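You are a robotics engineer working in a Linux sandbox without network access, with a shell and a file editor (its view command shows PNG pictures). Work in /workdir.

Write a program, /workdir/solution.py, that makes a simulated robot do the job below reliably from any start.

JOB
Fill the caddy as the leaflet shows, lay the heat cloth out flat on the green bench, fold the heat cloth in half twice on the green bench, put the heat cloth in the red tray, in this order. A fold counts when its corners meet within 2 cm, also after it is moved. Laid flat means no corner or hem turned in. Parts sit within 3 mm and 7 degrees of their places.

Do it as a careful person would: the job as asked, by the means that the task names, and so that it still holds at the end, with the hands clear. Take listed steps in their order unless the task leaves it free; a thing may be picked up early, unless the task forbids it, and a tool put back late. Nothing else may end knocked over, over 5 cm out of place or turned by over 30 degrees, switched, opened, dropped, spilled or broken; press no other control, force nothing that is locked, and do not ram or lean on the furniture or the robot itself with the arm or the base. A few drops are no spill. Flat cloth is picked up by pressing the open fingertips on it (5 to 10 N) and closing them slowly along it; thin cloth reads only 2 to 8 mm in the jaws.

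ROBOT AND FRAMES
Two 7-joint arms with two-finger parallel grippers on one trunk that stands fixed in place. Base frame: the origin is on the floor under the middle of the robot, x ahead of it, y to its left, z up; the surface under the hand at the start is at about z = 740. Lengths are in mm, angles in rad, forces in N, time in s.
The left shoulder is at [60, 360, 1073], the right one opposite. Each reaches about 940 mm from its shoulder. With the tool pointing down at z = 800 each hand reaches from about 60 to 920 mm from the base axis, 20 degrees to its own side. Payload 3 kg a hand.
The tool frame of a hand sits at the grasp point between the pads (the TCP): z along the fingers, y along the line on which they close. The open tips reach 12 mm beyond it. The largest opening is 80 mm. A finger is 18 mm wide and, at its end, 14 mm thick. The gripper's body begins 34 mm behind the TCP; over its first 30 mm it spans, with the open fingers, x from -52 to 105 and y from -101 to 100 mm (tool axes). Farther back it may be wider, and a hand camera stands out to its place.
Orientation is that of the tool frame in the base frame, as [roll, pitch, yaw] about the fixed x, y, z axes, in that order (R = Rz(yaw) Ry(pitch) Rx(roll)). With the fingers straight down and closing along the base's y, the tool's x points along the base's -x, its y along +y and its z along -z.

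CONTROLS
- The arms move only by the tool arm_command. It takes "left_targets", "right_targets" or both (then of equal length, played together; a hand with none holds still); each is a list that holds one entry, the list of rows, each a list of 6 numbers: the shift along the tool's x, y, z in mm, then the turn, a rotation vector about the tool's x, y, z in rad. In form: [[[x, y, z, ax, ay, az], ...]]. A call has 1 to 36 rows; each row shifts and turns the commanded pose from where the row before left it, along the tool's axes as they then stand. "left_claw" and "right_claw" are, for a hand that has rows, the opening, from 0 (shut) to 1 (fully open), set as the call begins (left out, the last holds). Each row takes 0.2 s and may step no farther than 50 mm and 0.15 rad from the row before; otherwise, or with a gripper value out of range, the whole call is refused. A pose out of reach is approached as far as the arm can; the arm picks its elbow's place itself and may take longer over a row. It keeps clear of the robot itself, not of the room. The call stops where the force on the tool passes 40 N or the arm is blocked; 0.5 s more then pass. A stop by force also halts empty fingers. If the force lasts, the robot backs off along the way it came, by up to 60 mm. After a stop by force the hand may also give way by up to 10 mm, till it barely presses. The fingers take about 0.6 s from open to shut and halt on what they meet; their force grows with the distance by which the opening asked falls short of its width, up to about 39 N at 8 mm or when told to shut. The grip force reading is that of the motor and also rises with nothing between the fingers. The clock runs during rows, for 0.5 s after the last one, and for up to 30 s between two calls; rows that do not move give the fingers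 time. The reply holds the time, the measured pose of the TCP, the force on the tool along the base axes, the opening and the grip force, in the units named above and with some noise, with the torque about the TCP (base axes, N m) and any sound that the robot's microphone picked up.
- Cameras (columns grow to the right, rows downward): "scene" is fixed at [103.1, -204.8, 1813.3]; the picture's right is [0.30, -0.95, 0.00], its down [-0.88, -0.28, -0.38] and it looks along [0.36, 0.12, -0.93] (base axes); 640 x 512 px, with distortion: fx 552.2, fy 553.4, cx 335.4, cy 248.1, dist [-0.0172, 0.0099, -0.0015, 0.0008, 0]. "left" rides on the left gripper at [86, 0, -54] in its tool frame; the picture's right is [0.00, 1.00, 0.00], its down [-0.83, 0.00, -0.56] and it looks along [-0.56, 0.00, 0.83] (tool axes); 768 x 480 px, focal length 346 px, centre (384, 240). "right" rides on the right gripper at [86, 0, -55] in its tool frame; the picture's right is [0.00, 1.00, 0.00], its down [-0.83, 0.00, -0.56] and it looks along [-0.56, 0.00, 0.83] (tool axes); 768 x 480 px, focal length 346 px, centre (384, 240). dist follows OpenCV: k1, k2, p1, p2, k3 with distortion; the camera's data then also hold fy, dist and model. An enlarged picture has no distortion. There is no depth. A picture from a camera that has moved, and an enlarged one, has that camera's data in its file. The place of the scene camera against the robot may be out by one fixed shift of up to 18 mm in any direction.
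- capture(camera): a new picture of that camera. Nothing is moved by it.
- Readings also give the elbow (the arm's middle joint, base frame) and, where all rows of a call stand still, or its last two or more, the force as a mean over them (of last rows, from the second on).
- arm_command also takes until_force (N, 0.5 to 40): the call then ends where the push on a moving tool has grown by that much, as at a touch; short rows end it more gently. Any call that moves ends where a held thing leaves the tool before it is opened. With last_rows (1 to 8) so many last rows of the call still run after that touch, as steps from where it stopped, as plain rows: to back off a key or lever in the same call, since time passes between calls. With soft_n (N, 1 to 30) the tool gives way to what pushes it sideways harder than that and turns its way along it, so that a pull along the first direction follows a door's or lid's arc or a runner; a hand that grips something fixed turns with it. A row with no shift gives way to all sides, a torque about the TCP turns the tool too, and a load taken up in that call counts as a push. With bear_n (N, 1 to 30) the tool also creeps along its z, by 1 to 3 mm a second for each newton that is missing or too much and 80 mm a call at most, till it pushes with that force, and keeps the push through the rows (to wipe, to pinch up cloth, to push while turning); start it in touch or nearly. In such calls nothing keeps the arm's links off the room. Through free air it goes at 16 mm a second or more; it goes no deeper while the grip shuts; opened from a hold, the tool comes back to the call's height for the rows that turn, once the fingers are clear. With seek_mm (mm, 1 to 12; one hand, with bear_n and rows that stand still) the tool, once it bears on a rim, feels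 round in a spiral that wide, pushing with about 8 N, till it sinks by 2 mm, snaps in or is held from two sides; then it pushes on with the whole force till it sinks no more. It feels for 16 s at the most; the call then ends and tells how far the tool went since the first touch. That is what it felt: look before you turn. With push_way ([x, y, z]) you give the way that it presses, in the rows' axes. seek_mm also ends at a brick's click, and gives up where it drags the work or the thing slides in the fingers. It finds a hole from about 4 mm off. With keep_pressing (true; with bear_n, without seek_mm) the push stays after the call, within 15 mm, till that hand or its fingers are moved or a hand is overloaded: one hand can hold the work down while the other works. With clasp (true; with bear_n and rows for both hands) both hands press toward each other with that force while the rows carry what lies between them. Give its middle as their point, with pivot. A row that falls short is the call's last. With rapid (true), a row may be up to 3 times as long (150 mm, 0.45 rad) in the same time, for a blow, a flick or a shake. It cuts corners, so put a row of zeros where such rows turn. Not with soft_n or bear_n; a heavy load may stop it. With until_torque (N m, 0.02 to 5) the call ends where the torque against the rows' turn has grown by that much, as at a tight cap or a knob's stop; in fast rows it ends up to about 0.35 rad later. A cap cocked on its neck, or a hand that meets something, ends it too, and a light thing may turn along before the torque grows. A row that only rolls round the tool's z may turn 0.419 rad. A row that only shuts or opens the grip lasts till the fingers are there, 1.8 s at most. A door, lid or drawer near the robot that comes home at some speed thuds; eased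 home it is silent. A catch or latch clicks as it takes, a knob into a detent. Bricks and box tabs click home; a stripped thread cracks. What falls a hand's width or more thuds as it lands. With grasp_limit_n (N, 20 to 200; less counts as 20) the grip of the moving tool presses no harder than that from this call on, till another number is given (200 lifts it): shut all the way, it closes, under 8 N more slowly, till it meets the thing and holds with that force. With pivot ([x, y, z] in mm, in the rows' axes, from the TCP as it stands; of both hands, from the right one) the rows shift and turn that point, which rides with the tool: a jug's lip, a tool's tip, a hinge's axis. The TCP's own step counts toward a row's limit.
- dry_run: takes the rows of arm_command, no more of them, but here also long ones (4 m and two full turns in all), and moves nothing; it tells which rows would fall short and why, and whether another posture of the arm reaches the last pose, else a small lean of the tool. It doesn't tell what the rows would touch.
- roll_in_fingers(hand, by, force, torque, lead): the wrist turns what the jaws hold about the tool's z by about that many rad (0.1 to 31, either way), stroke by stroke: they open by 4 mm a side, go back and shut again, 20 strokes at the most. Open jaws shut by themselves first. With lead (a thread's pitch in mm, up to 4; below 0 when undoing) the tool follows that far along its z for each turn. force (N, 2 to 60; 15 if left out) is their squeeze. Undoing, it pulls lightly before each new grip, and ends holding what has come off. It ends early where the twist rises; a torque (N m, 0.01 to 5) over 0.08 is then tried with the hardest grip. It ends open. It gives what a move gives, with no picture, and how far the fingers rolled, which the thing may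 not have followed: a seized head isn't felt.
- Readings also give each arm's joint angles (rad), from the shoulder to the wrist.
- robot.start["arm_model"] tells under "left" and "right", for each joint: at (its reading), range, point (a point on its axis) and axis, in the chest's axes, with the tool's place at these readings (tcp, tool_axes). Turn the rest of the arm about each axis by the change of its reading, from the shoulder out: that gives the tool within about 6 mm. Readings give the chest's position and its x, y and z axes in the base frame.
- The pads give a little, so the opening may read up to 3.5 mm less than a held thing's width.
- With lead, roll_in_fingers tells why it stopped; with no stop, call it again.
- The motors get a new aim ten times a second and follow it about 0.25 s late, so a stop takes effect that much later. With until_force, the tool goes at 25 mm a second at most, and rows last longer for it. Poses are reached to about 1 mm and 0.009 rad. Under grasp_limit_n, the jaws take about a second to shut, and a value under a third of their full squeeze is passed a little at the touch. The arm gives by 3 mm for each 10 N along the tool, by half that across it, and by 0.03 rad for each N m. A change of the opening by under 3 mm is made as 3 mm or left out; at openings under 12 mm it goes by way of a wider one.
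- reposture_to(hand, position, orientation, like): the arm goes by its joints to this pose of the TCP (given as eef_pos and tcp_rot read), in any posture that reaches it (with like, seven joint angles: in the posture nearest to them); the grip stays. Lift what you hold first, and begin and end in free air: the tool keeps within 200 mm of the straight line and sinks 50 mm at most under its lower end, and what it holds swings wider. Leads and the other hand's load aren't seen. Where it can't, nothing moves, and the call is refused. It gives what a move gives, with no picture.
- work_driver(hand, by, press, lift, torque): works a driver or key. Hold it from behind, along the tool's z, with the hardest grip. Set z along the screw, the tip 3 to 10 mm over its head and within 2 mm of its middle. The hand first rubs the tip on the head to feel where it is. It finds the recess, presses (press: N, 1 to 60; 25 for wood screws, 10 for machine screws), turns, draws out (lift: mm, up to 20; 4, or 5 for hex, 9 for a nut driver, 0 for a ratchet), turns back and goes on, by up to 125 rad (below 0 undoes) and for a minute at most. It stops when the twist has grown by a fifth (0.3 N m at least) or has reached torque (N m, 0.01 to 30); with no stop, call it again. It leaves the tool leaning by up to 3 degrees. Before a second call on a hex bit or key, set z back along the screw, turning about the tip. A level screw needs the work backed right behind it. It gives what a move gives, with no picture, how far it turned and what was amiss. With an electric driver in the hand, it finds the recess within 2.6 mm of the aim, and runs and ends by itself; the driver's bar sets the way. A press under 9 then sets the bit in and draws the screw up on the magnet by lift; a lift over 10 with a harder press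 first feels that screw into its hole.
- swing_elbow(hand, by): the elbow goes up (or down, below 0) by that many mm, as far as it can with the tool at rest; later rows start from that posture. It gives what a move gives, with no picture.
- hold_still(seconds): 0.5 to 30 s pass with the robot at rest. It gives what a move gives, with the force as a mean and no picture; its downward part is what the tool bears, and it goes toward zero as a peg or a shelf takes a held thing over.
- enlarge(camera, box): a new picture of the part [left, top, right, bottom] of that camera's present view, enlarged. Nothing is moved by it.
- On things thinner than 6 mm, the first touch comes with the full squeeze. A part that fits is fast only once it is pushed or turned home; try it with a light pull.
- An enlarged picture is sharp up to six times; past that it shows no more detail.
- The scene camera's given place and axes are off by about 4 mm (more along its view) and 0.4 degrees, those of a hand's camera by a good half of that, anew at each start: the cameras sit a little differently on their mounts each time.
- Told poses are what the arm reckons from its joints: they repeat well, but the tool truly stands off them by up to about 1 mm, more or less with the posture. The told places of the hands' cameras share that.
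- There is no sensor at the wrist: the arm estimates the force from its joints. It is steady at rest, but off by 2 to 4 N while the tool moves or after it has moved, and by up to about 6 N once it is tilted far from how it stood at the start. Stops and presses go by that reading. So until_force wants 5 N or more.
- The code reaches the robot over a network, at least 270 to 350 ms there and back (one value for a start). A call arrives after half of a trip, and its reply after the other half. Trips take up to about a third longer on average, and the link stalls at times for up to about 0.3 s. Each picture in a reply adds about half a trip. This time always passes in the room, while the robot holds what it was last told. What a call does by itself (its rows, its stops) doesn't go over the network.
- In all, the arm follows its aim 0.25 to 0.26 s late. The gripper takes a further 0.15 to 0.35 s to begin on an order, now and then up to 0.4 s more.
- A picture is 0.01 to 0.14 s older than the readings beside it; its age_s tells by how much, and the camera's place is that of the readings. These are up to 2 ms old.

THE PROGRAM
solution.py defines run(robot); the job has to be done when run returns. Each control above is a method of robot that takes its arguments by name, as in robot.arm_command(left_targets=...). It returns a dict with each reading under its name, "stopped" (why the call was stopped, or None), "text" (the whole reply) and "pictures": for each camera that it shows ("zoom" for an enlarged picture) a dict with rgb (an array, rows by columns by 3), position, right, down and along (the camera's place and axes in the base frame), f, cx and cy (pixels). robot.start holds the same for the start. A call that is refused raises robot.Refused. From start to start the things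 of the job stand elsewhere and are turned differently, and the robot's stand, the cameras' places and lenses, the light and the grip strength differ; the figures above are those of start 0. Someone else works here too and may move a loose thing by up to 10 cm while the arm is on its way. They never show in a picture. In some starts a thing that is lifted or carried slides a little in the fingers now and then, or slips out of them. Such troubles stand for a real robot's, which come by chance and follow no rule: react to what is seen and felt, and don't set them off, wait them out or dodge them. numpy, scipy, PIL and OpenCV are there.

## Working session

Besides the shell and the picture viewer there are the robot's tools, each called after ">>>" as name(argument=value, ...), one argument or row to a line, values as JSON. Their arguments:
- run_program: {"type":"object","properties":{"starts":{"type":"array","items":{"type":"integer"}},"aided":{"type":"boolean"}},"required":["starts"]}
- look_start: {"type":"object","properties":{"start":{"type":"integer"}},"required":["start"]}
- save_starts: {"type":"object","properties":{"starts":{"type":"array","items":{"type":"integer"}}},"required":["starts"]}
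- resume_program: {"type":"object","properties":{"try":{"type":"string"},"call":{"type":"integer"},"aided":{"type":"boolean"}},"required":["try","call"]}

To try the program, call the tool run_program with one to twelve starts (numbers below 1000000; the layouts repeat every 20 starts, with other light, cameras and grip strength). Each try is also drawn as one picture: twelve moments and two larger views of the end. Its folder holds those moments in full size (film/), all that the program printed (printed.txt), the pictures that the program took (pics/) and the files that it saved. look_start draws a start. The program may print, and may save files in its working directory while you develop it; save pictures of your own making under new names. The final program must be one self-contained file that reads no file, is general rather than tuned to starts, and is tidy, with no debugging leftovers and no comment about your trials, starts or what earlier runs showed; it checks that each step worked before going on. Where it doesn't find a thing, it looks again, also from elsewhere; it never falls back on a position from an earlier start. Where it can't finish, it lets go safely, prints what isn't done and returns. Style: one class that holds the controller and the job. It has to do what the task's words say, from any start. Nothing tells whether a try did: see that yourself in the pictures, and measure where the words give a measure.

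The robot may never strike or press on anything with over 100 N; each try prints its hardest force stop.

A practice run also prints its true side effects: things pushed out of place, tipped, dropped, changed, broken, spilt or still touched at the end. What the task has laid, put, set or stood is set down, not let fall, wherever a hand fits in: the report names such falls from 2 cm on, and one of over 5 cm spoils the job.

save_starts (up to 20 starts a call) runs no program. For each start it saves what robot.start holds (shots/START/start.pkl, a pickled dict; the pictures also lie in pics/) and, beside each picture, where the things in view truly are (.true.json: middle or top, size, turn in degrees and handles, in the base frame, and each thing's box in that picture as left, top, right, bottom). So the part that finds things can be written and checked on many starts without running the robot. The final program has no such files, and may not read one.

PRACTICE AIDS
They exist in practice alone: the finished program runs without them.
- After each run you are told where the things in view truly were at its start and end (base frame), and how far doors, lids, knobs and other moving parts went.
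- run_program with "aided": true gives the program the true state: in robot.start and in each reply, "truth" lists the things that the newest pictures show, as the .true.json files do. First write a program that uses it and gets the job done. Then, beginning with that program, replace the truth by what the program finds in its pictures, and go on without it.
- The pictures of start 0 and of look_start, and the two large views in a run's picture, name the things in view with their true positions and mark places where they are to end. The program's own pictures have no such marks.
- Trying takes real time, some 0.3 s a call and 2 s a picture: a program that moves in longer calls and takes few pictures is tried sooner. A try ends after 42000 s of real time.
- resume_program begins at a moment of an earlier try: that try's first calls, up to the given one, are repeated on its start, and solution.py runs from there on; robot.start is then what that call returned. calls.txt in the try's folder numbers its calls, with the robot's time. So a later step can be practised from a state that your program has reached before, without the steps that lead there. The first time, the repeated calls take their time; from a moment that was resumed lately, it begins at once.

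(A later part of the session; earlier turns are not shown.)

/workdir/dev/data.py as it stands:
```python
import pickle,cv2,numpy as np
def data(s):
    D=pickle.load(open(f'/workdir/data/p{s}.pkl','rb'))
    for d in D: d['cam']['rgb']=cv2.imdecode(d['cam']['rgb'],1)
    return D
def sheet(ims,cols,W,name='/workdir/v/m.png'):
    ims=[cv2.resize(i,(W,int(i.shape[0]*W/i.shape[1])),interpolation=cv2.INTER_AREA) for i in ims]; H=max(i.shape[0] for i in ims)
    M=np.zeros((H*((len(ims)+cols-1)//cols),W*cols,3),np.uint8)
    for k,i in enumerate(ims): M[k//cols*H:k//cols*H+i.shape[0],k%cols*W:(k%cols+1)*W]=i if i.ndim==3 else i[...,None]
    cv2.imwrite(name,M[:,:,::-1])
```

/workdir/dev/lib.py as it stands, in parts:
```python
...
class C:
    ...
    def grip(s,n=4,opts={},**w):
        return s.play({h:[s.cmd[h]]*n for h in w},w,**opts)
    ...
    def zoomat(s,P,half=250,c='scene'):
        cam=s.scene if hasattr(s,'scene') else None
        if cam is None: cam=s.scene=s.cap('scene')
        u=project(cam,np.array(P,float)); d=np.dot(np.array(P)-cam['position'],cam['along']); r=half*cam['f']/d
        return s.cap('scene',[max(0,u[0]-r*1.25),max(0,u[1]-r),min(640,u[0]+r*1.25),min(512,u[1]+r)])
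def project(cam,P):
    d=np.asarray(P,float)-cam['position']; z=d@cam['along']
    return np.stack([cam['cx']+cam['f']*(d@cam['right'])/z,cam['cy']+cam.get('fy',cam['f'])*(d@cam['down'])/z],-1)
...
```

View /workdir/v/m.png

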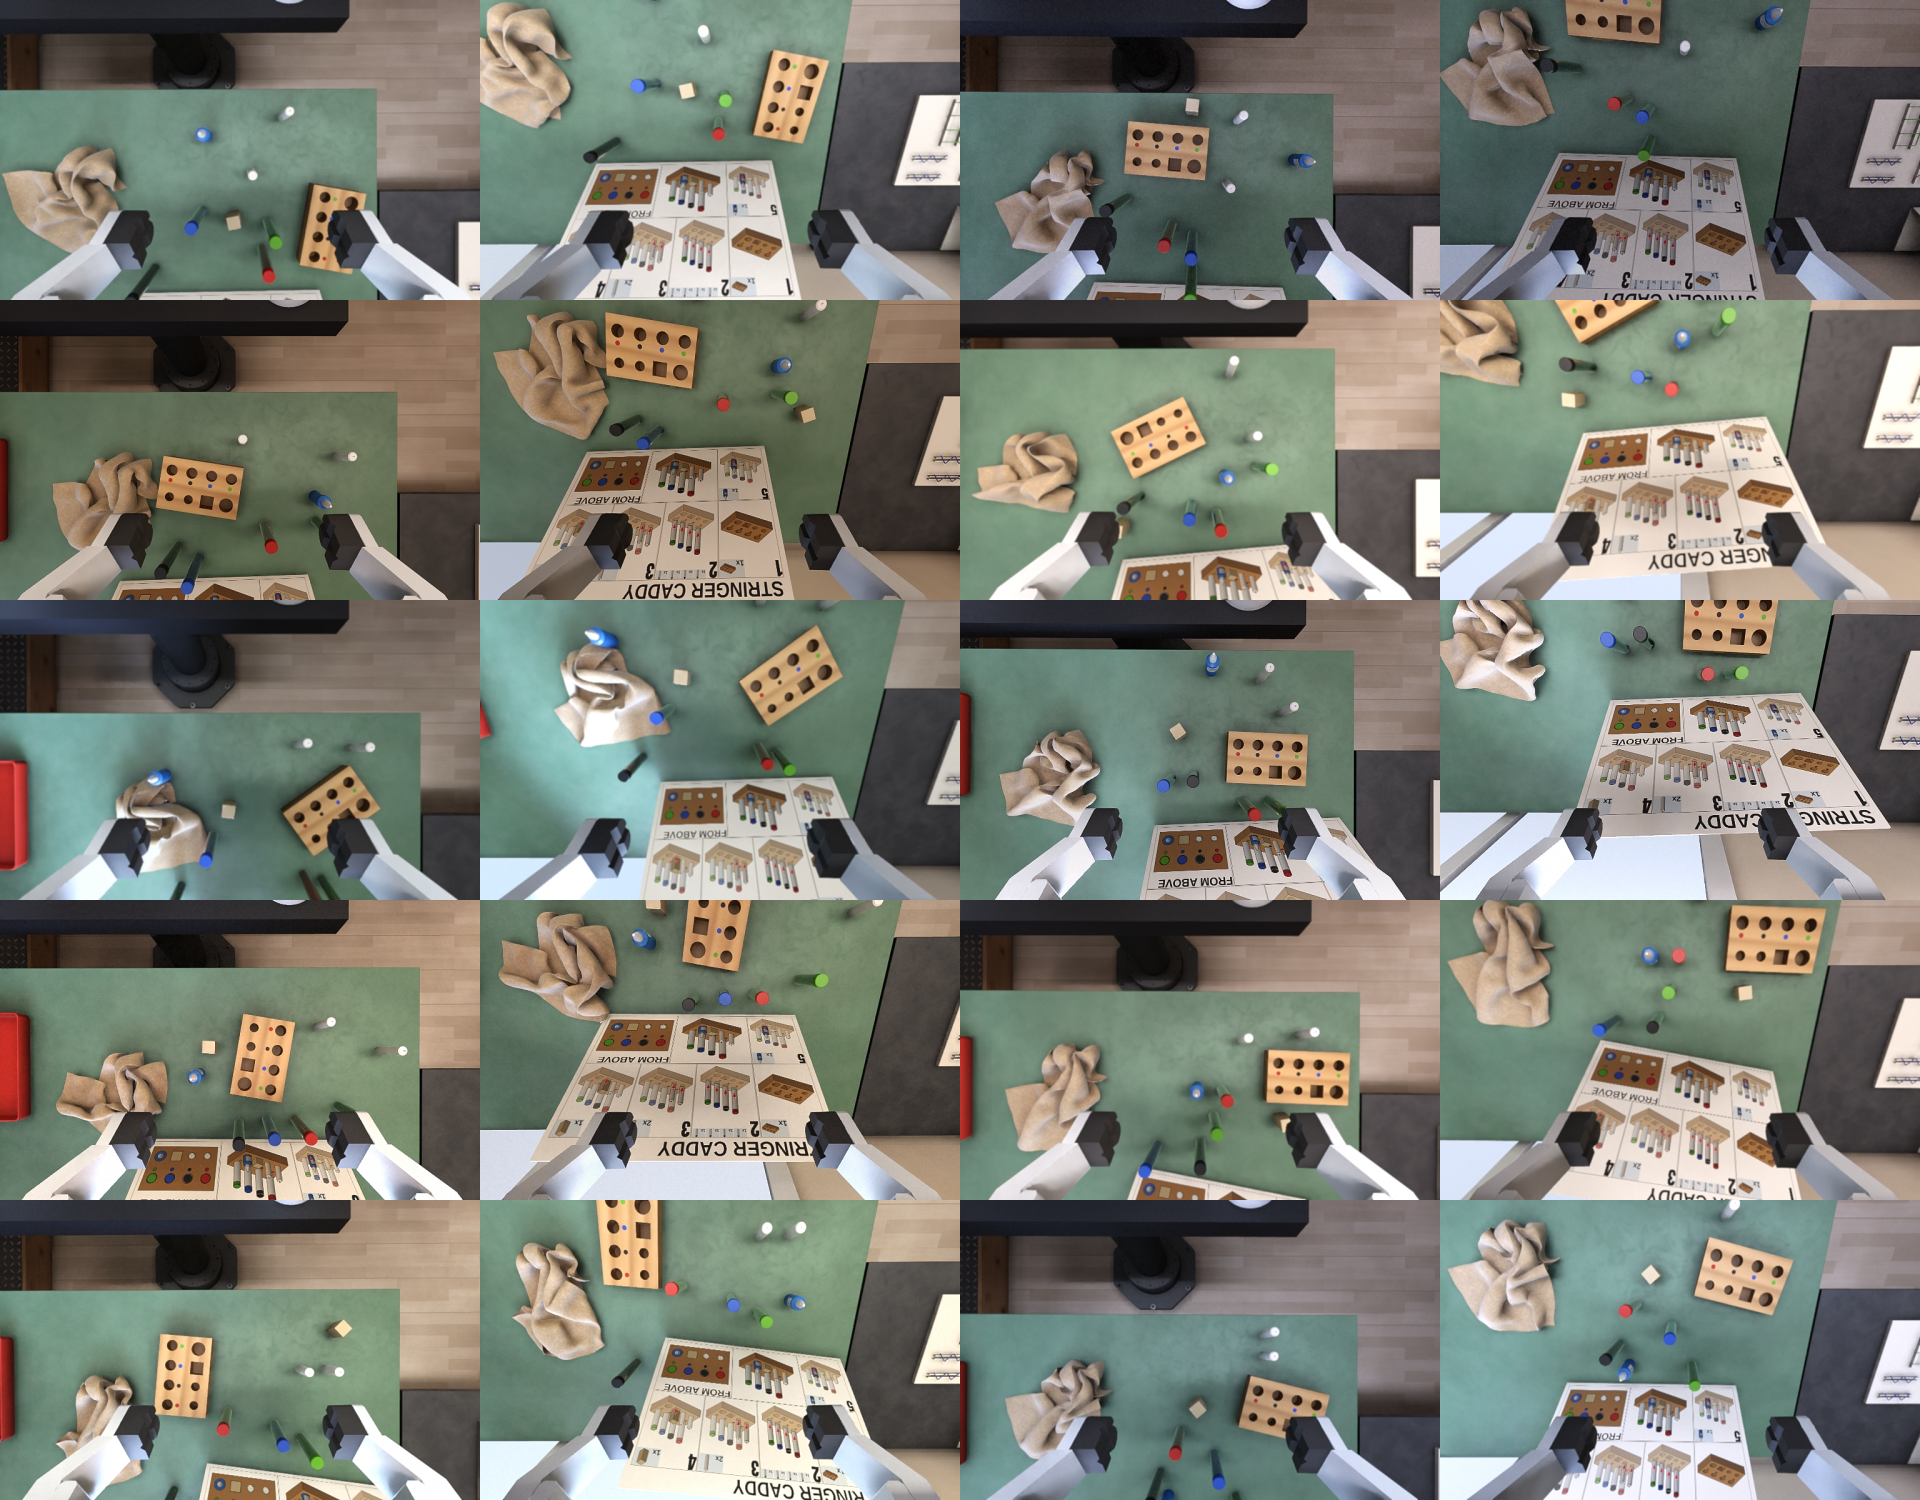

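```bash
cd /workdir
cat >> dev/data.py <<'EOF'
import glob,re
def starts(): return sorted(int(re.findall(r'p(\d+)',f)[-1]) for f in glob.glob('/workdir/data/p*.pkl'))
def things(D):
    T=[]
    for d in D:
        for t in d['truth'] or []:
            k=np.array(t.get('centre',t.get('top')))
            if not any(u['name']==t['name'] and np.linalg.norm(np.array(u.get('centre',u.get('top')))-k)<10 for u in T): T.append(t)
    return T
EOF
cat > /tmp/g.py <<'EOF'
import sys; sys.path.insert(0,'/workdir/dev')
from data import *; from lib import project
np.set_printoptions(precision=2,suppress=True)
S={}
for s in starts():
    D=data(s); T=things(D)
    for d in D:
        cam=d['cam']; im=cv2.GaussianBlur(cam['rgb'].astype(np.float32),(0,0),1.2)+6; L=np.log(im); F=np.dstack([L[...,0]-L[...,1],L[...,2]-L[...,1],L[...,1]])
        g=F[...,0]<-0.12; 
        if d is D[0]: b0=np.median(np.concatenate([ (lambda F:F[F[...,0]<-.12])((lambda L:np.dstack([L[...,0]-L[...,1],L[...,2]-L[...,1],L[...,1]]))(np.log(e['cam']['rgb'].astype(np.float32)+6))) for e in D[:3]]),0); print(s,b0,end='; ')
        for t in T:
            n=t['name']; 
            z={'tube':854,'candle':809,'block':790,'bottle':775,'cloth':750,'caddy':774,'tray':745}.get(n.split()[-1])
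            if z is None or 'centre' not in t or not(d['tag']=='survey' or d['tag']==n): continue
            P=np.array([*t['centre'][:2],z],float)
            if n.endswith('bottle'): P[2]=748
            if n.endswith('caddy'): a=np.radians(t['yaw']); P[:2]+=np.array([np.sin(a),-np.cos(a)])*6
            if n.endswith('candle'): P[1]+=3
            u,v=project(cam,P).astype(int)
            if 5<u<760 and 5<v<(325 if d['tag']=='survey' else 470): S.setdefault((n,d['tag']=='survey'),[]).append(F[v,u]-b0)
        if d['tag']=='survey' : S.setdefault(('bench',True),[]).extend((F[g]-b0)[::500])
print()
for k in sorted(S):
    A=np.array(S[k]); print(f'{k[0][:14]:14s}',int(k[1]),len(A),*[np.percentile(A[:,i],[2,10,50,90,98]) for i in range(3)])
EOF
python /tmp/g.py
```

```text
0 [-0.14 -0.22  4.65]; 1 [-0.22 -0.11  4.97]; 2 [-0.2  -0.17  4.76]; 3 [-0.17 -0.2   4.92]; 24 [-0.22 -0.05  4.65]; 25 [-0.15 -0.24  4.71]; 27 [-0.16 -0.18  5.  ]; 29 [-0.24 -0.08  4.85]; 30 [-0.21 -0.09  4.88]; 32 [-0.16 -0.17  4.88]; 34 [-0.18 -0.15  4.92]; 37 [-0.2  -0.15  5.03]; 39 [-0.26 -0.04  4.97]; 
bench          1 18895 [-0.09 -0.05  0.    0.04  0.06] [-0.1  -0.05  0.    0.05  0.13] [-0.61 -0.24 -0.    0.14  0.31]
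black stringer 0 13 [0.11 0.11 0.17 0.21 0.24] [0.21 0.22 0.29 0.31 0.32] [-1.16 -1.13 -0.92 -0.55 -0.43]
black stringer 1 37 [0.12 0.16 0.23 0.26 0.32] [0.13 0.14 0.17 0.23 0.29] [-1.13 -1.08 -0.84 -0.42 -0.29]
blue stringer  0 13 [-0.26 -0.25 -0.14 -0.07 -0.06] [0.7  0.72 0.82 0.91 0.92] [-0.68 -0.66 -0.53 -0.24 -0.18]
blue stringer  1 41 [-0.38 -0.33 -0.18 -0.04  0.03] [0.62 0.66 0.8  0.88 0.93] [-0.41 -0.38 -0.21 -0.    0.02]
candle block   0 13 [0.27 0.28 0.32 0.37 0.38] [-0.12 -0.1  -0.06  0.    0.01] [-0.13  0.01  0.21  0.31  0.43]
candle block   1 43 [0.23 0.27 0.3  0.32 0.36] [-0.08 -0.05 -0.02  0.01  0.02] [0.32 0.41 0.49 0.6  0.64]
glue bottle    0 13 [-0.55 -0.51 -0.47  0.23  0.24] [0.06 0.08 0.59 0.67 0.73] [-1.01 -0.97 -0.85 -0.19 -0.07]
glue bottle    1 55 [-0.63 -0.56 -0.4   0.11  0.19] [0.14 0.22 0.62 0.71 0.77] [-1.11 -0.97 -0.57  0.05  0.28]
green stringer 0 13 [-0.33 -0.31 -0.29 -0.24 -0.2 ] [-1.07 -1.03 -0.9  -0.55 -0.43] [-0.35 -0.32 -0.15  0.05  0.1 ]
green stringer 1 40 [-0.32 -0.3  -0.2  -0.14 -0.09] [-1.1  -0.98 -0.76 -0.56 -0.48] [0.15 0.21 0.37 0.47 0.57]
heat cloth     1 48 [0.29 0.32 0.36 0.43 0.44] [-0.12 -0.1  -0.03  0.03  0.08] [-0.72 -0.45  0.06  0.31  0.36]
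red stringer t 0 13 [0.95 1.   1.39 1.42 1.52] [0.06 0.08 0.17 0.26 0.29] [-1.21 -1.16 -0.95 -0.63 -0.44]
red stringer t 1 42 [0.92 1.02 1.25 1.51 1.58] [-0.02  0.05  0.08  0.12  0.14] [-0.98 -0.87 -0.57 -0.3  -0.2 ]
red tray       1 17 [1.33 1.36 1.44 1.55 1.67] [-0.03 -0.02  0.01  0.03  0.04] [-1.29 -1.13 -0.84 -0.78 -0.75]
short candle   0 32 [0.22 0.23 0.27 0.31 0.35] [0.02 0.05 0.11 0.13 0.16] [-0.09 -0.02  0.12  0.4   0.56]
short candle   1 92 [0.16 0.18 0.22 0.26 0.3 ] [0.05 0.07 0.13 0.16 0.18] [0.12 0.28 0.56 0.72 0.77]
wooden caddy   1 59 [0.44 0.45 0.47 0.5  0.55] [-0.28 -0.26 -0.21 -0.19 -0.17] [0.06 0.09 0.18 0.29 0.34]
```

```bash
cd /workdir; python - <<'EOF'
import sys; sys.path.insert(0,'/workdir/dev')
from data import *
sheet([d['cam']['rgb'][:,184:584] for s in (24,27,29,30,39) for d in data(s)[10:]],8,230)
EOF
```

```text
(no output)
```

View /workdir/v/m.png

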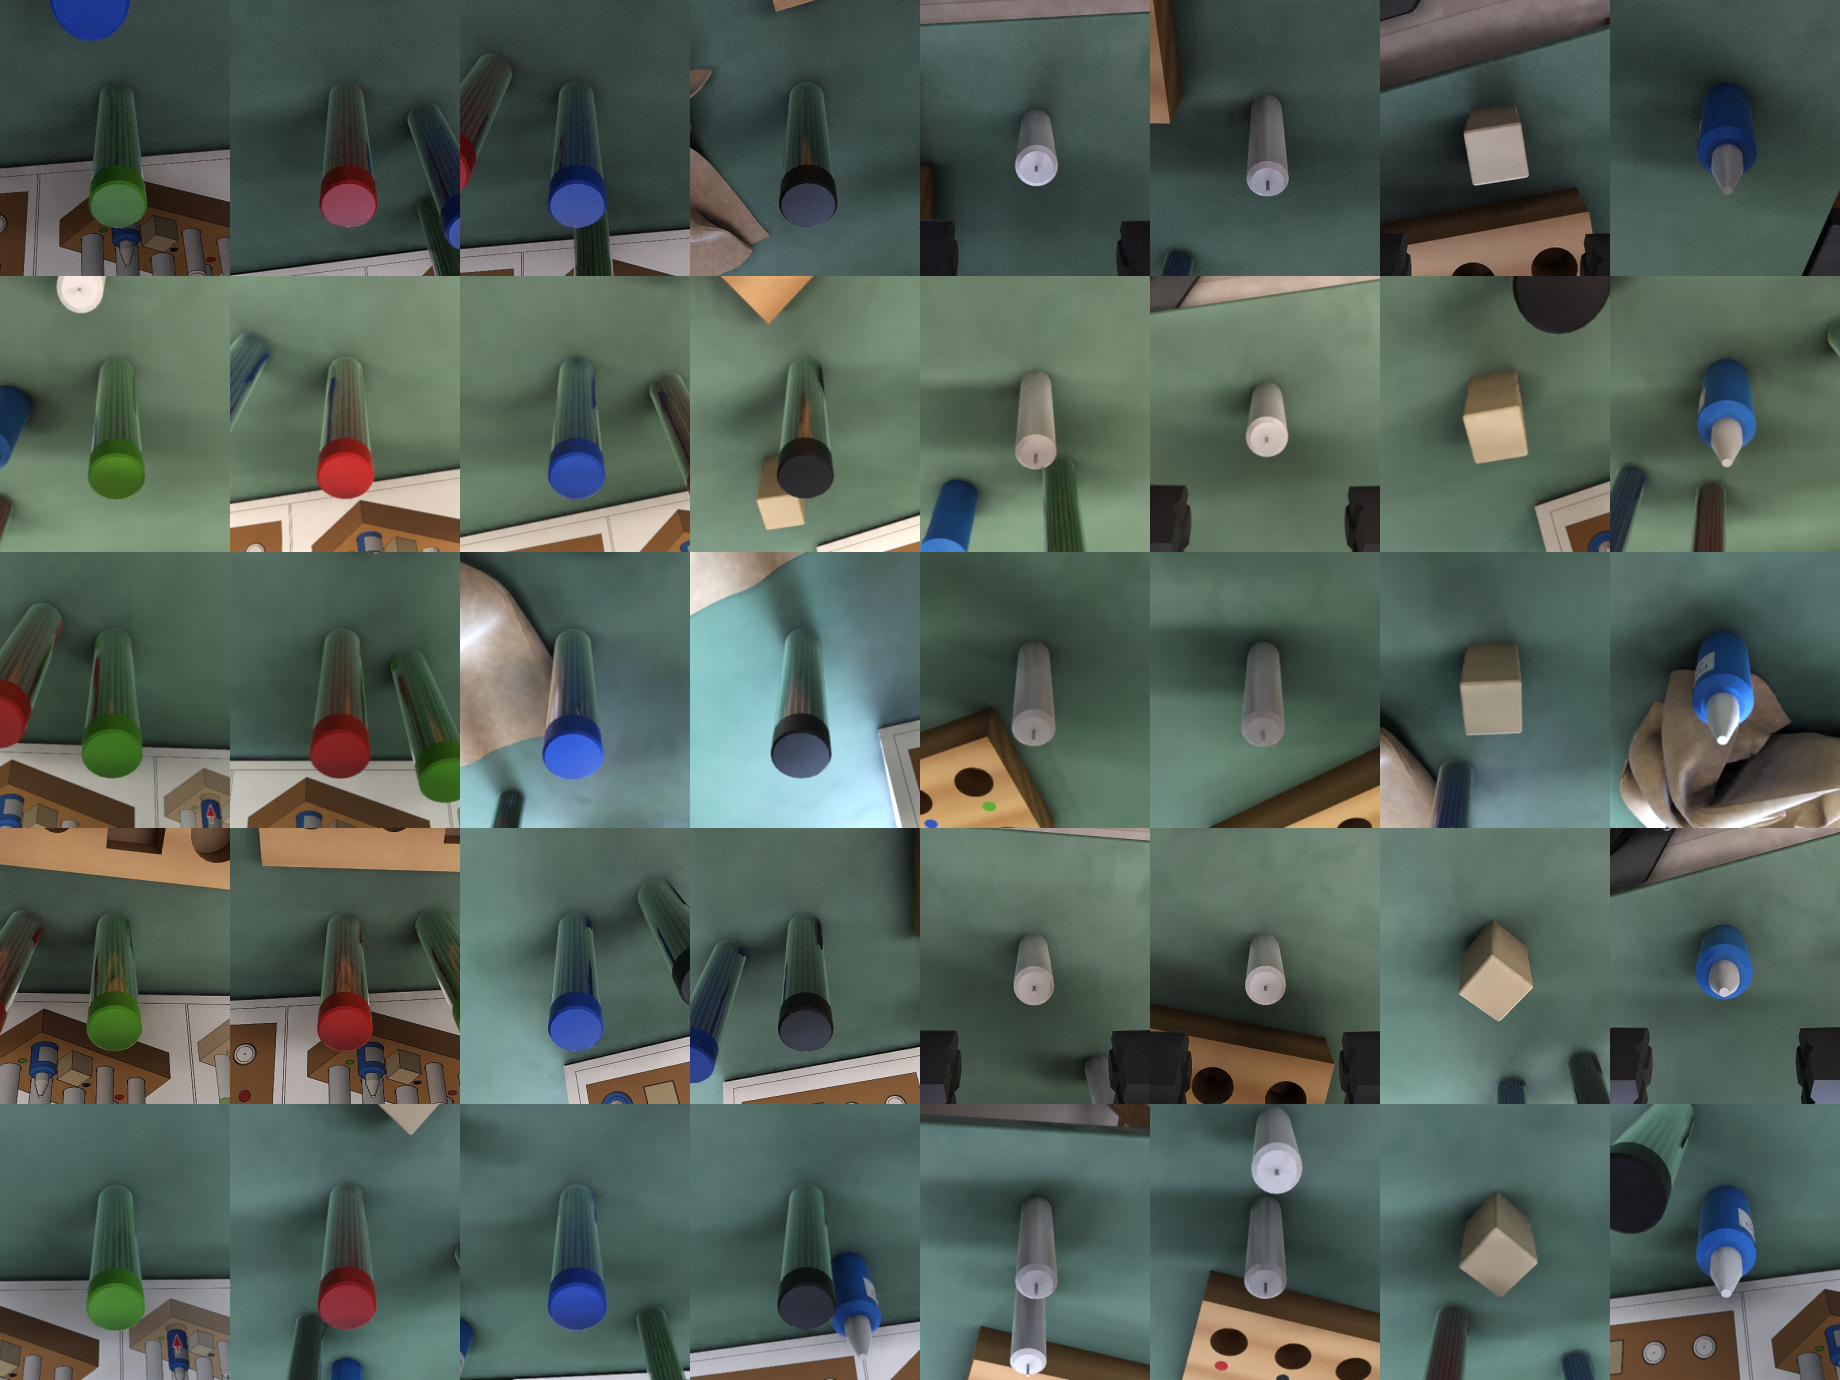

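```bash
mkdir -p /workdir/src; cd /workdir; cat > src/10_vision.py <<'EOF'
"""Fill the stringer caddy, spread the heat cloth, fold it twice and put it in the red tray.

Lengths are in mm and angles in degrees, in the robot's base frame, unless said otherwise.
"""
from types import SimpleNamespace as Record

import cv2
import numpy as np
from scipy.optimize import least_squares
from scipy.spatial.transform import Rotation

BENCH = 740.0
UP = np.array([0.0, 0.0, 1.0])

# The caddy in its own frame: x along the rows, y toward the row of tubes.
CADDY_HALF = (85.0, 55.0)
CADDY_TOP = BENCH + 34
HOLE_FLOOR = BENCH + 8
TUBE_HOLES = [(-63.0, 28.0), (-21.0, 28.0), (21.0, 28.0), (63.0, 28.0)]
DOTS = [(x, 7.0) for x, _ in TUBE_HOLES]
CANDLE_HOLES = [(-60.0, -28.0), (-20.0, -28.0)]
BLOCK_HOLE = (19.0, -28.0)
GLUE_HOLE = (59.0, -28.0)
HOLE_RADII = [11.9] * 4 + [9.7, 9.7, 14.1, 15.0]
TUBE_COLOURS = ('red', 'black', 'blue', 'green')

# Per kind of part: radius, height, the span of heights that shows its colour, height of the grip.
TUBE = Record(radius=11.0, height=114.0, band=(100.0, 113.0), grip=106.0, square=False)
PARTS = {
    **{colour: TUBE for colour in TUBE_COLOURS},
    'candle': Record(radius=8.8, height=78.0, band=(0.0, 68.0), grip=64.0, square=False),
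    'block': Record(radius=13.0, height=50.0, band=(0.0, 50.0), grip=50.0, square=True),
    'glue': Record(radius=13.5, height=88.0, band=(0.0, 60.0), grip=60.0, square=False),
}

# Ranges of log(red/green), log(blue/green) and log(green), each relative to the bench's own.
COLOURS = {
    'red': ((0.7, 9), (-0.2, 0.45), (-9, 9)),
    'black': ((0.08, 0.38), (0.08, 0.4), (-9, -0.2)),
    'blue': ((-0.5, 0.15), (0.45, 9), (-9, 9)),
    'green': ((-9, 0.02), (-9, -0.3), (-9, 9)),
    'candle': ((0.11, 0.38), (-0.02, 0.24), (-0.7, 9)),
    'block': ((0.17, 0.44), (-0.25, 0.04), (-0.9, 9)),
    'glue': ((-9, -0.05), (0.35, 9), (-9, 9)),
    'wood': ((0.38, 0.75), (-0.45, -0.1), (-0.4, 9)),
    'paper': ((0.12, 0.38), (-0.02, 0.25), (-0.45, 9)),
    'cloth': ((0.15, 0.62), (-0.35, 0.25), (-9, 9)),
    'bench': ((-0.2, 0.12), (-0.18, 0.25), (-9, 9)),
}


# ---------------------------------------------------------------- geometry

def heading(angle):
    """Level unit vector(s) at the given angle from the x axis."""
    a = np.radians(angle)
    return np.stack([np.cos(a), np.sin(a)], -1)


def bearing(vector):
    return np.degrees(np.arctan2(vector[1], vector[0]))


def wrap(angle, period=360):
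    return (angle + period / 2) % period - period / 2


def norm(vector):
    return np.linalg.norm(vector, axis=-1)


def unit(vector):
    return vector / np.maximum(norm(vector), 1e-9)[..., None]


def across(vector):
    """The level vector turned a quarter turn to the left."""
    return np.stack([-vector[..., 1], vector[..., 0]], -1)


def turned(points, angle):
    points = np.asarray(points, float)
    cos, sin = heading(angle)
    return points * cos + across(points) * sin


def placed(points, pose):
    """Points of a thing's own frame in the base frame, for its pose (x, y, angle)."""
    return turned(points, pose[2]) + np.asarray(pose[:2])


def at(points, height):
    points = np.asarray(points, float)[..., :2]
    return np.concatenate([points, np.broadcast_to(height, points.shape[:-1])[..., None]], -1)


def ring(radius, count=32, square=False):
    """Points on a circle or on a square (radius: a half side or two), and their outward normals."""
    if not square:
        normals = heading(np.arange(count) * 360 / count)
        return normals * radius, normals
    normals = np.repeat(heading(np.arange(4) * 90), count // 4, 0)
    along = np.tile(np.linspace(-0.85, 0.85, count // 4), 4)[:, None]
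    return (normals + across(normals) * along) * radius, normals


def grid(low, high, step):
    xs, ys = np.arange(low[0], high[0], step), np.arange(low[1], high[1], step)
    return np.stack(np.meshgrid(xs, ys, indexing='ij'), -1).astype(float)


# ---------------------------------------------------------------- pictures

def tints(rgb):
    """Per pixel: log(red/green), log(blue/green) and log(green)."""
    log = np.log(cv2.GaussianBlur(rgb, (0, 0), 0.8) + 6)
    return np.dstack([log[..., 0] - log[..., 1], log[..., 2] - log[..., 1], log[..., 1]])


def make_view(picture, tool, opening):
    """A picture with its camera, and a mask of the pixels that the hand's own fingers leave free."""
    rgb = picture['rgb'].astype(np.float32)
    axes = np.stack([picture['right'], picture['down'], picture['along']], 1).astype(float)
    view = Record(rgb=rgb, tints=tints(rgb), told=(np.array(picture['position'], float), axes),
                  focal=picture['f'], centre=np.array([picture['cx'], picture['cy']]) - 0.5,
                  free=np.ones(rgb.shape[:2], np.float32), cast=None, maps={})
    mount(view, np.zeros(6))
    section = [(-3, 15), (17, 15), (17, -7), (29, -23), (29, -40), (8, -40), (-3, -7)]
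    for side in (-1, 1):
        finger = [(x, side * (opening / 2 + y), z) for x in (-13, 13) for y, z in section]
        pixels = project(view, tool[0] + tool[1].apply(finger))
        cv2.fillConvexPoly(view.free, cv2.convexHull(pixels.astype(np.int32)), 0)
    return view


def mount(view, error):
    """Set the camera's place from the told one and its mounting error (shift in mm, turn in rad)."""
    position, axes = view.told
    view.position = position + axes @ error[:3]
    view.axes = axes @ Rotation.from_rotvec(error[3:]).as_matrix()


def project(view, points):
    local = (points - view.position) @ view.axes
    return view.centre + view.focal * local[..., :2] / np.maximum(local[..., 2:], 1.0)


def unproject(view, pixels, height):
    """Where the rays through the pixels meet the level plane at that height."""
    rays = at((pixels - view.centre) / view.focal, 1.0) @ view.axes.T
    reach = (height - view.position[2]) / np.minimum(rays[..., 2], -1e-3)
    return view.position[:2] + rays[..., :2] * reach[..., None]


def sample(view, image, points):
    """The image's values at points of the room; zero outside the picture."""
    pixels = project(view, points).astype(np.float32).reshape(-1, 2)
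    padded = np.concatenate([pixels, np.zeros((-len(pixels) % 1024, 2), np.float32)])
    values = cv2.remap(image, padded.reshape(-1, 1024, 2), None, cv2.INTER_LINEAR)
    return values.reshape(len(padded), -1)[:len(pixels)].reshape(points.shape[:-1] + image.shape[2:])


def colour_cast(views):
    """The tints of the bench, which fills most of the middle of the work area."""
    area = at(grid((380, -250), (700, 500), 6), BENCH)
    seen = np.concatenate([sample(v, v.tints, area)[sample(v, v.free, area) > 0.99] for v in views])
    cast = np.median(seen[seen[:, 0] < np.percentile(seen[:, 0], 40)], 0)
    for _ in range(3):
        cast = np.median(seen[norm(seen[:, :2] - cast[:2]) < 0.1], 0)
    return cast


def coloured(view, name):
    """Per pixel, from 0 to 1, how well it has the named colour."""
    if name not in view.maps:
        low, high = np.array(COLOURS[name]).T
        relative = view.tints - view.cast
        inside = np.minimum(relative - low, high - relative) / (0.06, 0.06, 0.2) + 0.5
        view.maps[name] = np.clip(inside.min(-1), 0, 1).astype(np.float32)
    return view.maps[name]


def blend(views, name, points):
    """The mean match with a colour at the points over the views, and how many views see them."""
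    seen = [sample(v, v.free, points) for v in views]
    total = sum(sample(v, coloured(v, name), points) * s for v, s in zip(views, seen))
    return total / np.maximum(sum(seen), 0.5), sum(seen)


def match_template(views, name, height, weights, low, high, angles, step=3.0):
    """The pose at which a level pattern of weights best fits a colour, and that fit (up to 1)."""
    cells = grid(low, high, step)
    colour, seen = blend(views, name, at(cells, height))
    evidence = ((2 * colour - 1) * np.minimum(seen, 1)).astype(np.float32)
    count = int(230 / step)
    patch = grid((-count, -count), (count + 1, count + 1), 1) * step
    best = (None, -1.0)
    for angle in angles:
        kernel = weights(turned(patch, -angle)).astype(np.float32)
        scores = cv2.filter2D(evidence, -1, kernel / np.abs(kernel).sum(), borderType=cv2.BORDER_CONSTANT)
        if scores.max() > best[1]:
            best = (np.append(cells.reshape(-1, 2)[scores.argmax()], angle), float(scores.max()))
    return best


def find_edges(view, points, normals, reach, darker=False):
    """Along each level normal, the offset of the strongest edge within reach, and its strength."""
    pixel = np.median(norm(points - view.position)) / view.focal
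    step = max(pixel / 2, reach / 24)
    offsets = np.arange(-int(reach / step) - 3, int(reach / step) + 4) * step
    line = points[:, None] + at(normals, 0.0)[:, None] * offsets[:, None]
    colours = cv2.GaussianBlur(sample(view, view.rgb, line), (0, 1), 1.5)
    change = (colours[:, 4:] - colours[:, :-4]) / (colours.mean((1, 2))[:, None, None] + 20)
    strength = norm(change) + (0 if darker else 2 * norm(change - change.mean(-1, keepdims=True)))
    if darker:
        strength *= change.sum(-1) < 0
    rows, peak = np.arange(len(points)), 1 + strength[:, 1:-1].argmax(1)
    before, top, after = (strength[rows, peak + i] for i in (-1, 0, 1))
    shift = np.clip((after - before) / (2 * (2 * top - before - after) + 1e-9), -1, 1)
    usable = (sample(view, view.free, line).min(1) > 0.99) & (top >= np.maximum(before, after))
    return offsets[peak + 2] + shift * step, top * usable


def fit_outline(views, outline, pose, reaches, darker=False):
    """Move a pose till outline(view, pose) lies on edges. Also gives the share of it that does."""
    pose = np.array(pose, float)
    for reach in reaches:
        rows, offsets, weights = [], [], []
        for view in views:
            points, normals = outline(view, pose)
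            offset, strength = find_edges(view, points, normals, reach, darker)
            lever = np.radians((across(points[:, :2] - pose[:2]) * normals).sum(1))
            rows.append(np.column_stack([normals, lever]))
            offsets.append(offset)
            weights.append(np.clip(strength / 0.15 - 0.3, 0, 1))
        rows, offsets, weights = map(np.concatenate, (rows, offsets, weights))
        change = np.zeros(3)
        for width in np.geomspace(reach, reach / 6, 6):
            robust = weights / (1 + ((offsets - rows @ change) / width) ** 2) ** 2
            change = np.linalg.solve((rows.T * robust) @ rows + 1e-3 * np.eye(3), (rows.T * robust) @ offsets)
        pose += change
    return pose, float(np.mean((weights > 0.3) & (np.abs(offsets - rows @ change) < reach / 2)))


# ---------------------------------------------------------------- the caddy and the parts

def caddy_outline(_, pose):
    """The edges of the caddy's top face, with normals that point away from the bare wood."""
    rings = [ring(np.array(CADDY_HALF), 64, square=True)]
    centres = TUBE_HOLES + CANDLE_HOLES + [BLOCK_HOLE, GLUE_HOLE] + DOTS
    for centre, radius in zip(centres, HOLE_RADII + [4.5] * 4):
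        points, normals = ring(radius, 24 if radius > 5 else 12, square=centre == BLOCK_HOLE)
        rings.append((points + centre, -normals))
    points, normals = (np.concatenate(each) for each in zip(*rings))
    return at(placed(points, pose), CADDY_TOP), turned(normals, pose[2])


def caddy_weights(points):
    outside = (np.abs(points) - CADDY_HALF).max(-1)
    weights = 1.0 * (outside < 0) - 1.0 * ((outside >= 0) & (outside < 12))
    for centre, radius in zip(TUBE_HOLES + CANDLE_HOLES + [BLOCK_HOLE, GLUE_HOLE], HOLE_RADII):
        weights[norm(points - centre) < radius] = -2
    return weights


def find_caddy(views, low, high):
    """The caddy's pose within an area, and the share of its edges that is seen there."""
    rough, _ = match_template(views, 'wood', CADDY_TOP, caddy_weights, low, high, range(0, 360, 6))
    fits = [fit_outline(views, caddy_outline, rough + (0, 0, turn), (7, 5, 3, 2), True) for turn in (0, 180)]
    return max(fits, key=lambda fit: fit[1])


def calibrate(views, pose):
    """The camera's mounting error and the caddy's pose, from close views of the caddy."""
    found = []
    for view in views:
        own, _ = fit_outline([view], caddy_outline, pose, (8, 5, 3, 2), True)
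        points, normals = caddy_outline(view, own)
        offset, strength = find_edges(view, points, normals, 2.0, True)
        found.append((project(view, points + at(normals, 0.0) * offset[:, None]), strength > 0.1))

    def misfit(values):
        points, normals = caddy_outline(None, values[6:])
        errors = [values[:3] / 2.0, values[3:6] / 0.006]
        for view, (pixels, good) in zip(views, found):
            mount(view, values[:6])
            errors.append(((unproject(view, pixels, CADDY_TOP) - points[:, :2]) * normals).sum(1)[good])
        return np.concatenate(errors)

    values = least_squares(misfit, np.append(np.zeros(6), pose), loss='soft_l1', f_scale=0.3,
                           x_scale=[1, 1, 1, 0.003, 0.003, 0.003, 1, 1, 0.5]).x
    return values[:6], values[6:], float(np.median(np.abs(misfit(values))))


def dot_colours(views, pose):
    """The colour of the dot beside each tube hole."""
    points = at(placed(DOTS, pose), CADDY_TOP)
    red, blue, green = (blend(views, name, points)[0] for name in ('red', 'blue', 'green'))
    names = ['black'] * 4
    for name, match in (('red', red), ('blue', blue), ('green', green)):
        names[int(match.argmax())] = name
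    return names


def part_outline(view, part, places, angle=0.0, foot=BENCH):
    """The outline of the coloured band of upright parts as a view sees it: points and normals."""
    places = np.asarray(places, float)[..., None, :]
    points, normals = (turned(each, angle) for each in ring(part.radius, 24, part.square))
    away = unit(places - view.position[:2])
    low, high = foot + np.array(part.band)
    heights = np.where((normals * (places + points - view.position[:2])).sum(-1) > 0, high, low)
    rims = at(places + points, heights)
    normals = np.broadcast_to(normals, rims.shape[:-1] + (2,))
    if part.square or high - low < 20:
        return rims, normals
    sides = np.concatenate([across(away)] * 4 + [-across(away)] * 4, -2)
    flanks = at(places + sides * part.radius, np.tile(np.linspace(low, high, 6)[1:5], 2))
    return np.concatenate([rims, flanks], -2), np.concatenate([normals, sides], -2)


def part_scores(views, name, places, angle=0.0, foot=BENCH):
    """For each place, from about 0 to 1, how well the views agree that the part stands there."""
    total = count = 0
    for view in views:
        points, normals = part_outline(view, PARTS[name], places, angle, foot)
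        inner, outer = (points + at(normals, 0.0) * offset for offset in (-3.5, 3.5))
        seen = sample(view, view.free, outer) * sample(view, view.free, inner)
        inside, outside = (sample(view, coloured(view, name), each) for each in (inner, outer))
        total = total + (inside * (1 - 0.8 * outside) * seen).mean(-1)
        count = count + seen.mean(-1)
    return total / np.maximum(count, min(len(views), 2) * 0.8)


def find_parts(views, name, places, count=1):
    """The likeliest of the places for an upright part, as (pose, score), best first."""
    part = PARTS[name]
    places = places[blend(views, name, at(places, BENCH + part.band[1] - 5))[0] > 0.3]
    if not len(places):
        return []
    angles = np.arange(0, 90, 10) if part.square else [0]
    scores = np.array([part_scores(views, name, places, angle) for angle in angles])
    found = []
    for _ in range(count):
        turn, index = np.unravel_index(scores.argmax(), scores.shape)
        found.append((np.append(places[index], angles[turn]), float(scores[turn, index])))
        scores[:, norm(places - places[index]) < 2 * part.radius] = 0
    return found


def fit_part(view, name, pose):
    return fit_outline([view], lambda v, p: part_outline(v, PARTS[name], p[:2], p[2]), pose, (3, 2, 1.2))


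def find_leaflet(views):
    """The middle of the leaflet's front foot, with the direction in which it leans back."""
    def weights(points):
        depth, side = points[..., 0], np.abs(points[..., 1])
        return ((side < 205) & (depth > 0) & (depth < 12)) * 1.0 - ((side < 225) & (depth < 0) & (depth > -14)) \
            - 2.0 * ((side > 215) & (depth > 0) & (depth < 12))
    return match_template(views, 'paper', BENCH + 3, weights, (450, -450), (1000, 800), range(-40, 41, 2), 4.0)


def find_tray(views):
    def weights(points):
        outside = np.abs(points).max(-1) - 115
        return 1.0 * ((outside < 0) & (outside > -30)) - 1.0 * ((outside >= 0) & (outside < 20))
    return match_template(views, 'red', BENCH + 30, weights, (200, -750), (900, 100), range(-44, 46, 2))
EOF
cat > dev/tv.py <<'EOF'
import sys,time; sys.path.insert(0,'/workdir/dev')
from data import *
exec(open('/workdir/src/10_vision.py').read())
np.set_printoptions(precision=2,suppress=True,linewidth=200)
NAME={'short candle':'candle','candle block':'block','glue bottle':'glue',**{c+' stringer tube':c for c in TUBE_COLOURS}}
def views(s):
    D=data(s); V=[]
    for d in D:
        r=d['r']; v=make_view(d['cam'],(np.array(r['left_eef_pos']),Rotation.from_euler('xyz',r['left_tcp_rot'])),r['left_gripper_width']); v.tag=d['tag']; v.tcp=np.array(r['left_eef_pos']); V.append(v)
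    cast=colour_cast(V[:6])
    for v in V: v.cast=cast
    return V,things(D)
def cal(V):
    pose,q=find_caddy(V[:6],(220,-200),(860,680)); err,p2,res=calibrate(V[6:10],pose)
    for v in V: mount(v,err)
    return pose,q,err,p2,res
def get(T,n): return [t for t in T if t['name']==n]
EOF
cat > /tmp/g.py <<'EOF'
exec(open('/workdir/dev/tv.py').read())
for s in starts():
    V,T=views(s); t0=time.time(); pose,q,err,p2,res=cal(V); t=get(T,'wooden caddy')[0]; tr=np.array([*t['centre'][:2],t['yaw']]); d=lambda p:np.r_[p[:2]-tr[:2],wrap(p[2]-tr[2])]
    print(s,d(pose),round(q,2),d(p2),err[:3],np.degrees(err[3:]),round(res,3),''.join(c[0]+c[-1] for c in dot_colours(V[6:10],p2)),round(time.time()-t0,1))
    print('     ',*[fit_outline([v],caddy_outline,p2,(2,1),True)[0]-p2 for v in V[6:10]])
EOF
python /tmp/g.py
```

```text
0 [0.46 0.35 0.6 ] 0.5 [ 1.97 -0.68  0.58] [-1.23  1.73  2.44] [0.1  0.01 0.05] 0.133 rdbkbegn 1.1
      [-0.01 -0.02 -0.02] [-0.1  -0.04 -0.02] [ 0.04 -0.03 -0.06] [-0.05  0.02  0.02]
1 [-4.65  1.66 -0.1 ] 0.26 [-1.64  1.54 -0.26] [-0.49  1.77  6.83] [0.03 0.09 0.1 ] 0.289 rdbkbegn 1.1
      [-0.01  0.05 -0.02] [0.1  0.02 0.03] [-0.    0.04 -0.02] [-0.06 -0.01  0.02]
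2 [-1.05 -1.13  0.4 ] 0.64 [-1.37  0.06  0.55] [ 0.9  -1.92  0.81] [-0.15  0.09 -0.  ] 0.172 rdbkbegn 1.1
      [-0.01 -0.03 -0.  ] [ 0.03 -0.06 -0.03] [ 0.09 -0.03 -0.02] [-0.09 -0.02 -0.01]
3 [ 0.1   1.47 -0.18] 0.56 [ 0.5  -1.08 -0.22] [-2.22 -0.51 -0.68] [-0.07 -0.02  0.03] 0.19 rdbkbegn 1.1
      [-0.    0.05  0.  ] [ 0.05  0.09 -0.02] [-0.    0.03  0.02] [-0.03 -0.06 -0.02]
24 [ 4.53 -1.08  0.38] 0.32 [1.52 0.1  0.27] [-1.41 -1.54  3.17] [0.2  0.32 0.09] 0.213 rdbkbegn 1.2
      [ 0.06 -0.02 -0.  ] [-0.02 -0.06 -0.01] [0.15 0.24 0.06] [-0.15 -0.1  -0.05]
25 [ 0.82 -1.23  0.37] 0.72 [ 1.48 -0.17  0.5 ] [ 2.11 -1.45  2.91] [-0.19 -0.13 -0.16] 0.147 rdbkbegn 1.1
      [-0.02 -0.04  0.01] [-0.05 -0.06 -0.01] [ 0.11 -0.03 -0.02] [-0.07 -0.   -0.05]
27 [1.34 1.8  0.03] 0.46 [-0.11  0.27 -0.07] [-0.15 -1.05 -0.15] [ 0.09 -0.14 -0.05] 0.287 rdbkbegn 1.1
      [-0.    0.02 -0.01] [ 0.12 -0.12 -0.  ] [ 0.11 -0.05 -0.01] [-0.13 -0.07 -0.03]
29 [-1.03  1.86 -0.35] 0.2 [ 0.6   0.29 -0.51] [ 0.11 -1.55  7.81] [-0.21  0.12  0.06] 0.328 rdbkbegn 1.1
      [-0.07  0.01  0.03] [-0.12  0.04 -0.02] [ 0.26 -0.27 -0.07] [0.18 0.11 0.  ]
30 [ 3.38 -0.31 -0.55] 0.3 [ 1.1   1.02 -0.51] [-0.54 -0.33 -4.36] [0.25 0.13 0.11] 0.153 rdbkbegn 1.2
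      [-0.01 -0.06  0.01] [ 0.05  0.13 -0.01] [-0.16 -0.19 -0.01] [ 0.11 -0.08 -0.05]
32 [-1.47 -0.61  0.22] 0.39 [-0.1  -0.82  0.36] [-1.17  0.33  3.34] [-0.08  0.19  0.17] 0.158 rdbkbegn 1.1
      [-0.06 -0.03 -0.03] [-0.09 -0.01  0.  ] [ 0.05 -0.05 -0.02] [-0.09  0.09 -0.03]
34 [-0.99  4.96  0.16] 0.45 [-0.74  0.33 -0.01] [-0.38 -0.09  1.85] [ 0.06 -0.52 -0.05] 0.258 rdbkbegn 1.2
      [ 0.07 -0.06 -0.02] [-0.01  0.07  0.01] [-0.02  0.01  0.  ] [ 0.06 -0.03 -0.03]
37 [-3.46  1.82  0.18] 0.46 [ 0.55 -0.66  0.44] [0.05 2.3  0.52] [-0.23 -0.29 -0.06] 0.201 rdbkbegn 1.2
      [ 0.08 -0.01 -0.04] [-0.12  0.01 -0.04] [ 0.01 -0.12 -0.01] [ 0.05  0.13 -0.04]
39 [0.18 2.11 0.5 ] 0.36 [-1.08  0.23  0.42] [ 0.05 -1.32  3.45] [ 0.12 -0.22 -0.09] 0.253 rdbkbegn 1.2
      [ 0.03 -0.02 -0.04] [ 0.1  -0.02 -0.01] [-0.12  0.06 -0.04] [0.04 0.01 0.04]
```

```bash
cd /workdir; cat > /tmp/g.py <<'EOF'
exec(open('/workdir/dev/tv.py').read())
idx=np.r_[np.zeros(64),np.repeat(np.arange(1,9),24),np.repeat(np.arange(9,13),12)].astype(int)
ALL=[]
for s in starts():
    V,T=views(s); pose,q,err,p2,res=cal(V); W=V[6:10]; found=[]
    for v in W:
        P,n=caddy_outline(v,p2); o,st=find_edges(v,P,n,2.0,True); found.append((project(v,P+at(n,0.)*o[:,None]),st>0.1))
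    f0=[v.focal for v in W]; P0,n0=caddy_outline(None,[0,0,0])
    def mis(x,full=False):
        P,n=caddy_outline(None,x[6:9]); E=[]; I=[]
        for v,f,(px,g) in zip(W,f0,found):
            mount(v,x[:6]); v.focal=f*(1+x[9]); e=((unproject(v,px,CADDY_TOP)-P[:,:2])*n).sum(1)-x[10]; E.append(e[g]); I.append(np.nonzero(g)[0])
        return (np.concatenate(E),np.concatenate(I)) if full else np.concatenate(E+[x[:3]/5,x[3:6]/.01])
    x=least_squares(mis,np.r_[err,p2,0,0],loss='soft_l1',f_scale=.2,x_scale=[1,1,1,.003,.003,.003,1,1,.5,.005,.1]).x
    E,I=mis(x,True); ALL.append((E,I)); print(s,x[:3],np.degrees(x[3:6]),'f%',round(x[9]*100,2),'bias',round(x[10],2),'res',round(np.median(abs(E)),3),[k for k in data(s)[0]['cam']][-3:])
E,I=(np.concatenate(a) for a in zip(*ALL))
for k in range(13):
    m=idx[I]==k; A=np.c_[n0[I[m]],np.ones(m.sum())]
    if k==0: A=np.c_[n0[I[m]],abs(n0[I[m]])]
    print(k,least_squares(lambda x:A@x-E[m],np.zeros(A.shape[1]),loss='soft_l1',f_scale=.1).x)
EOF
python /tmp/g.py
```

```text
0 [-1.25  1.56  3.16] [0.06 0.02 0.04] f% -0.34 bias 0.12 res 0.076 ['cy', 'age_s', 'rgb']
1 [-0.58  1.73  7.37] [0.02 0.12 0.08] f% -0.2 bias 0.24 res 0.087 ['cy', 'age_s', 'rgb']
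2 [ 0.85 -2.01  0.93] [-0.17  0.1  -0.01] f% -0.1 bias 0.16 res 0.088 ['cy', 'age_s', 'rgb']
3 [-2.27 -0.67 -0.21] [-0.11 -0.01  0.02] f% -0.26 bias 0.18 res 0.082 ['cy', 'age_s', 'rgb']
24 [-1.71 -1.7   4.12] [0.16 0.41 0.01] f% -0.41 bias 0.16 res 0.13 ['cy', 'age_s', 'rgb']
25 [ 2.28 -1.47  2.83] [-0.2  -0.18 -0.09] f% 0.0 bias 0.11 res 0.084 ['cy', 'age_s', 'rgb']
27 [-0.14 -1.1  -0.48] [ 0.07 -0.14 -0.06] f% 0.02 bias 0.27 res 0.093 ['cy', 'age_s', 'rgb']
29 [ 0.23 -1.52  8.07] [-0.18  0.09  0.11] f% 0.26 bias 0.25 res 0.132 ['cy', 'age_s', 'rgb']
30 [-0.7  -0.3  -4.65] [0.25 0.17 0.07] f% 0.08 bias 0.11 res 0.097 ['cy', 'age_s', 'rgb']
32 [-1.34  0.27  3.42] [-0.09  0.24  0.09] f% -0.05 bias 0.13 res 0.083 ['cy', 'age_s', 'rgb']
34 [-0.46 -0.26  2.35] [ 0.01 -0.5  -0.07] f% -0.31 bias 0.24 res 0.091 ['cy', 'age_s', 'rgb']
37 [0.07 2.07 1.97] [-0.29 -0.3  -0.05] f% -0.65 bias 0.19 res 0.097 ['cy', 'age_s', 'rgb']
39 [ 0.   -1.5   3.87] [ 0.08 -0.22 -0.08] f% -0.23 bias 0.22 res 0.1 ['cy', 'age_s', 'rgb']
0 [-0.02 -0.02 -0.11 -0.12]
1 [-0.05  0.05  0.01]
2 [-0.03  0.04  0.01]
3 [-0.01  0.02  0.01]
4 [ 0.01 -0.01  0.01]
5 [-0.08 -0.01  0.03]
6 [-0.05 -0.03  0.02]
7 [-0.02 -0.02  0.17]
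8 [ 0.99 -0.04  0.14]
9 [-0.15  0.02 -0.01]
10 [-0.07  0.01  0.01]
11 [ 0.01 -0.01 -0.  ]
12 [ 0.08 -0.02 -0.03]
```

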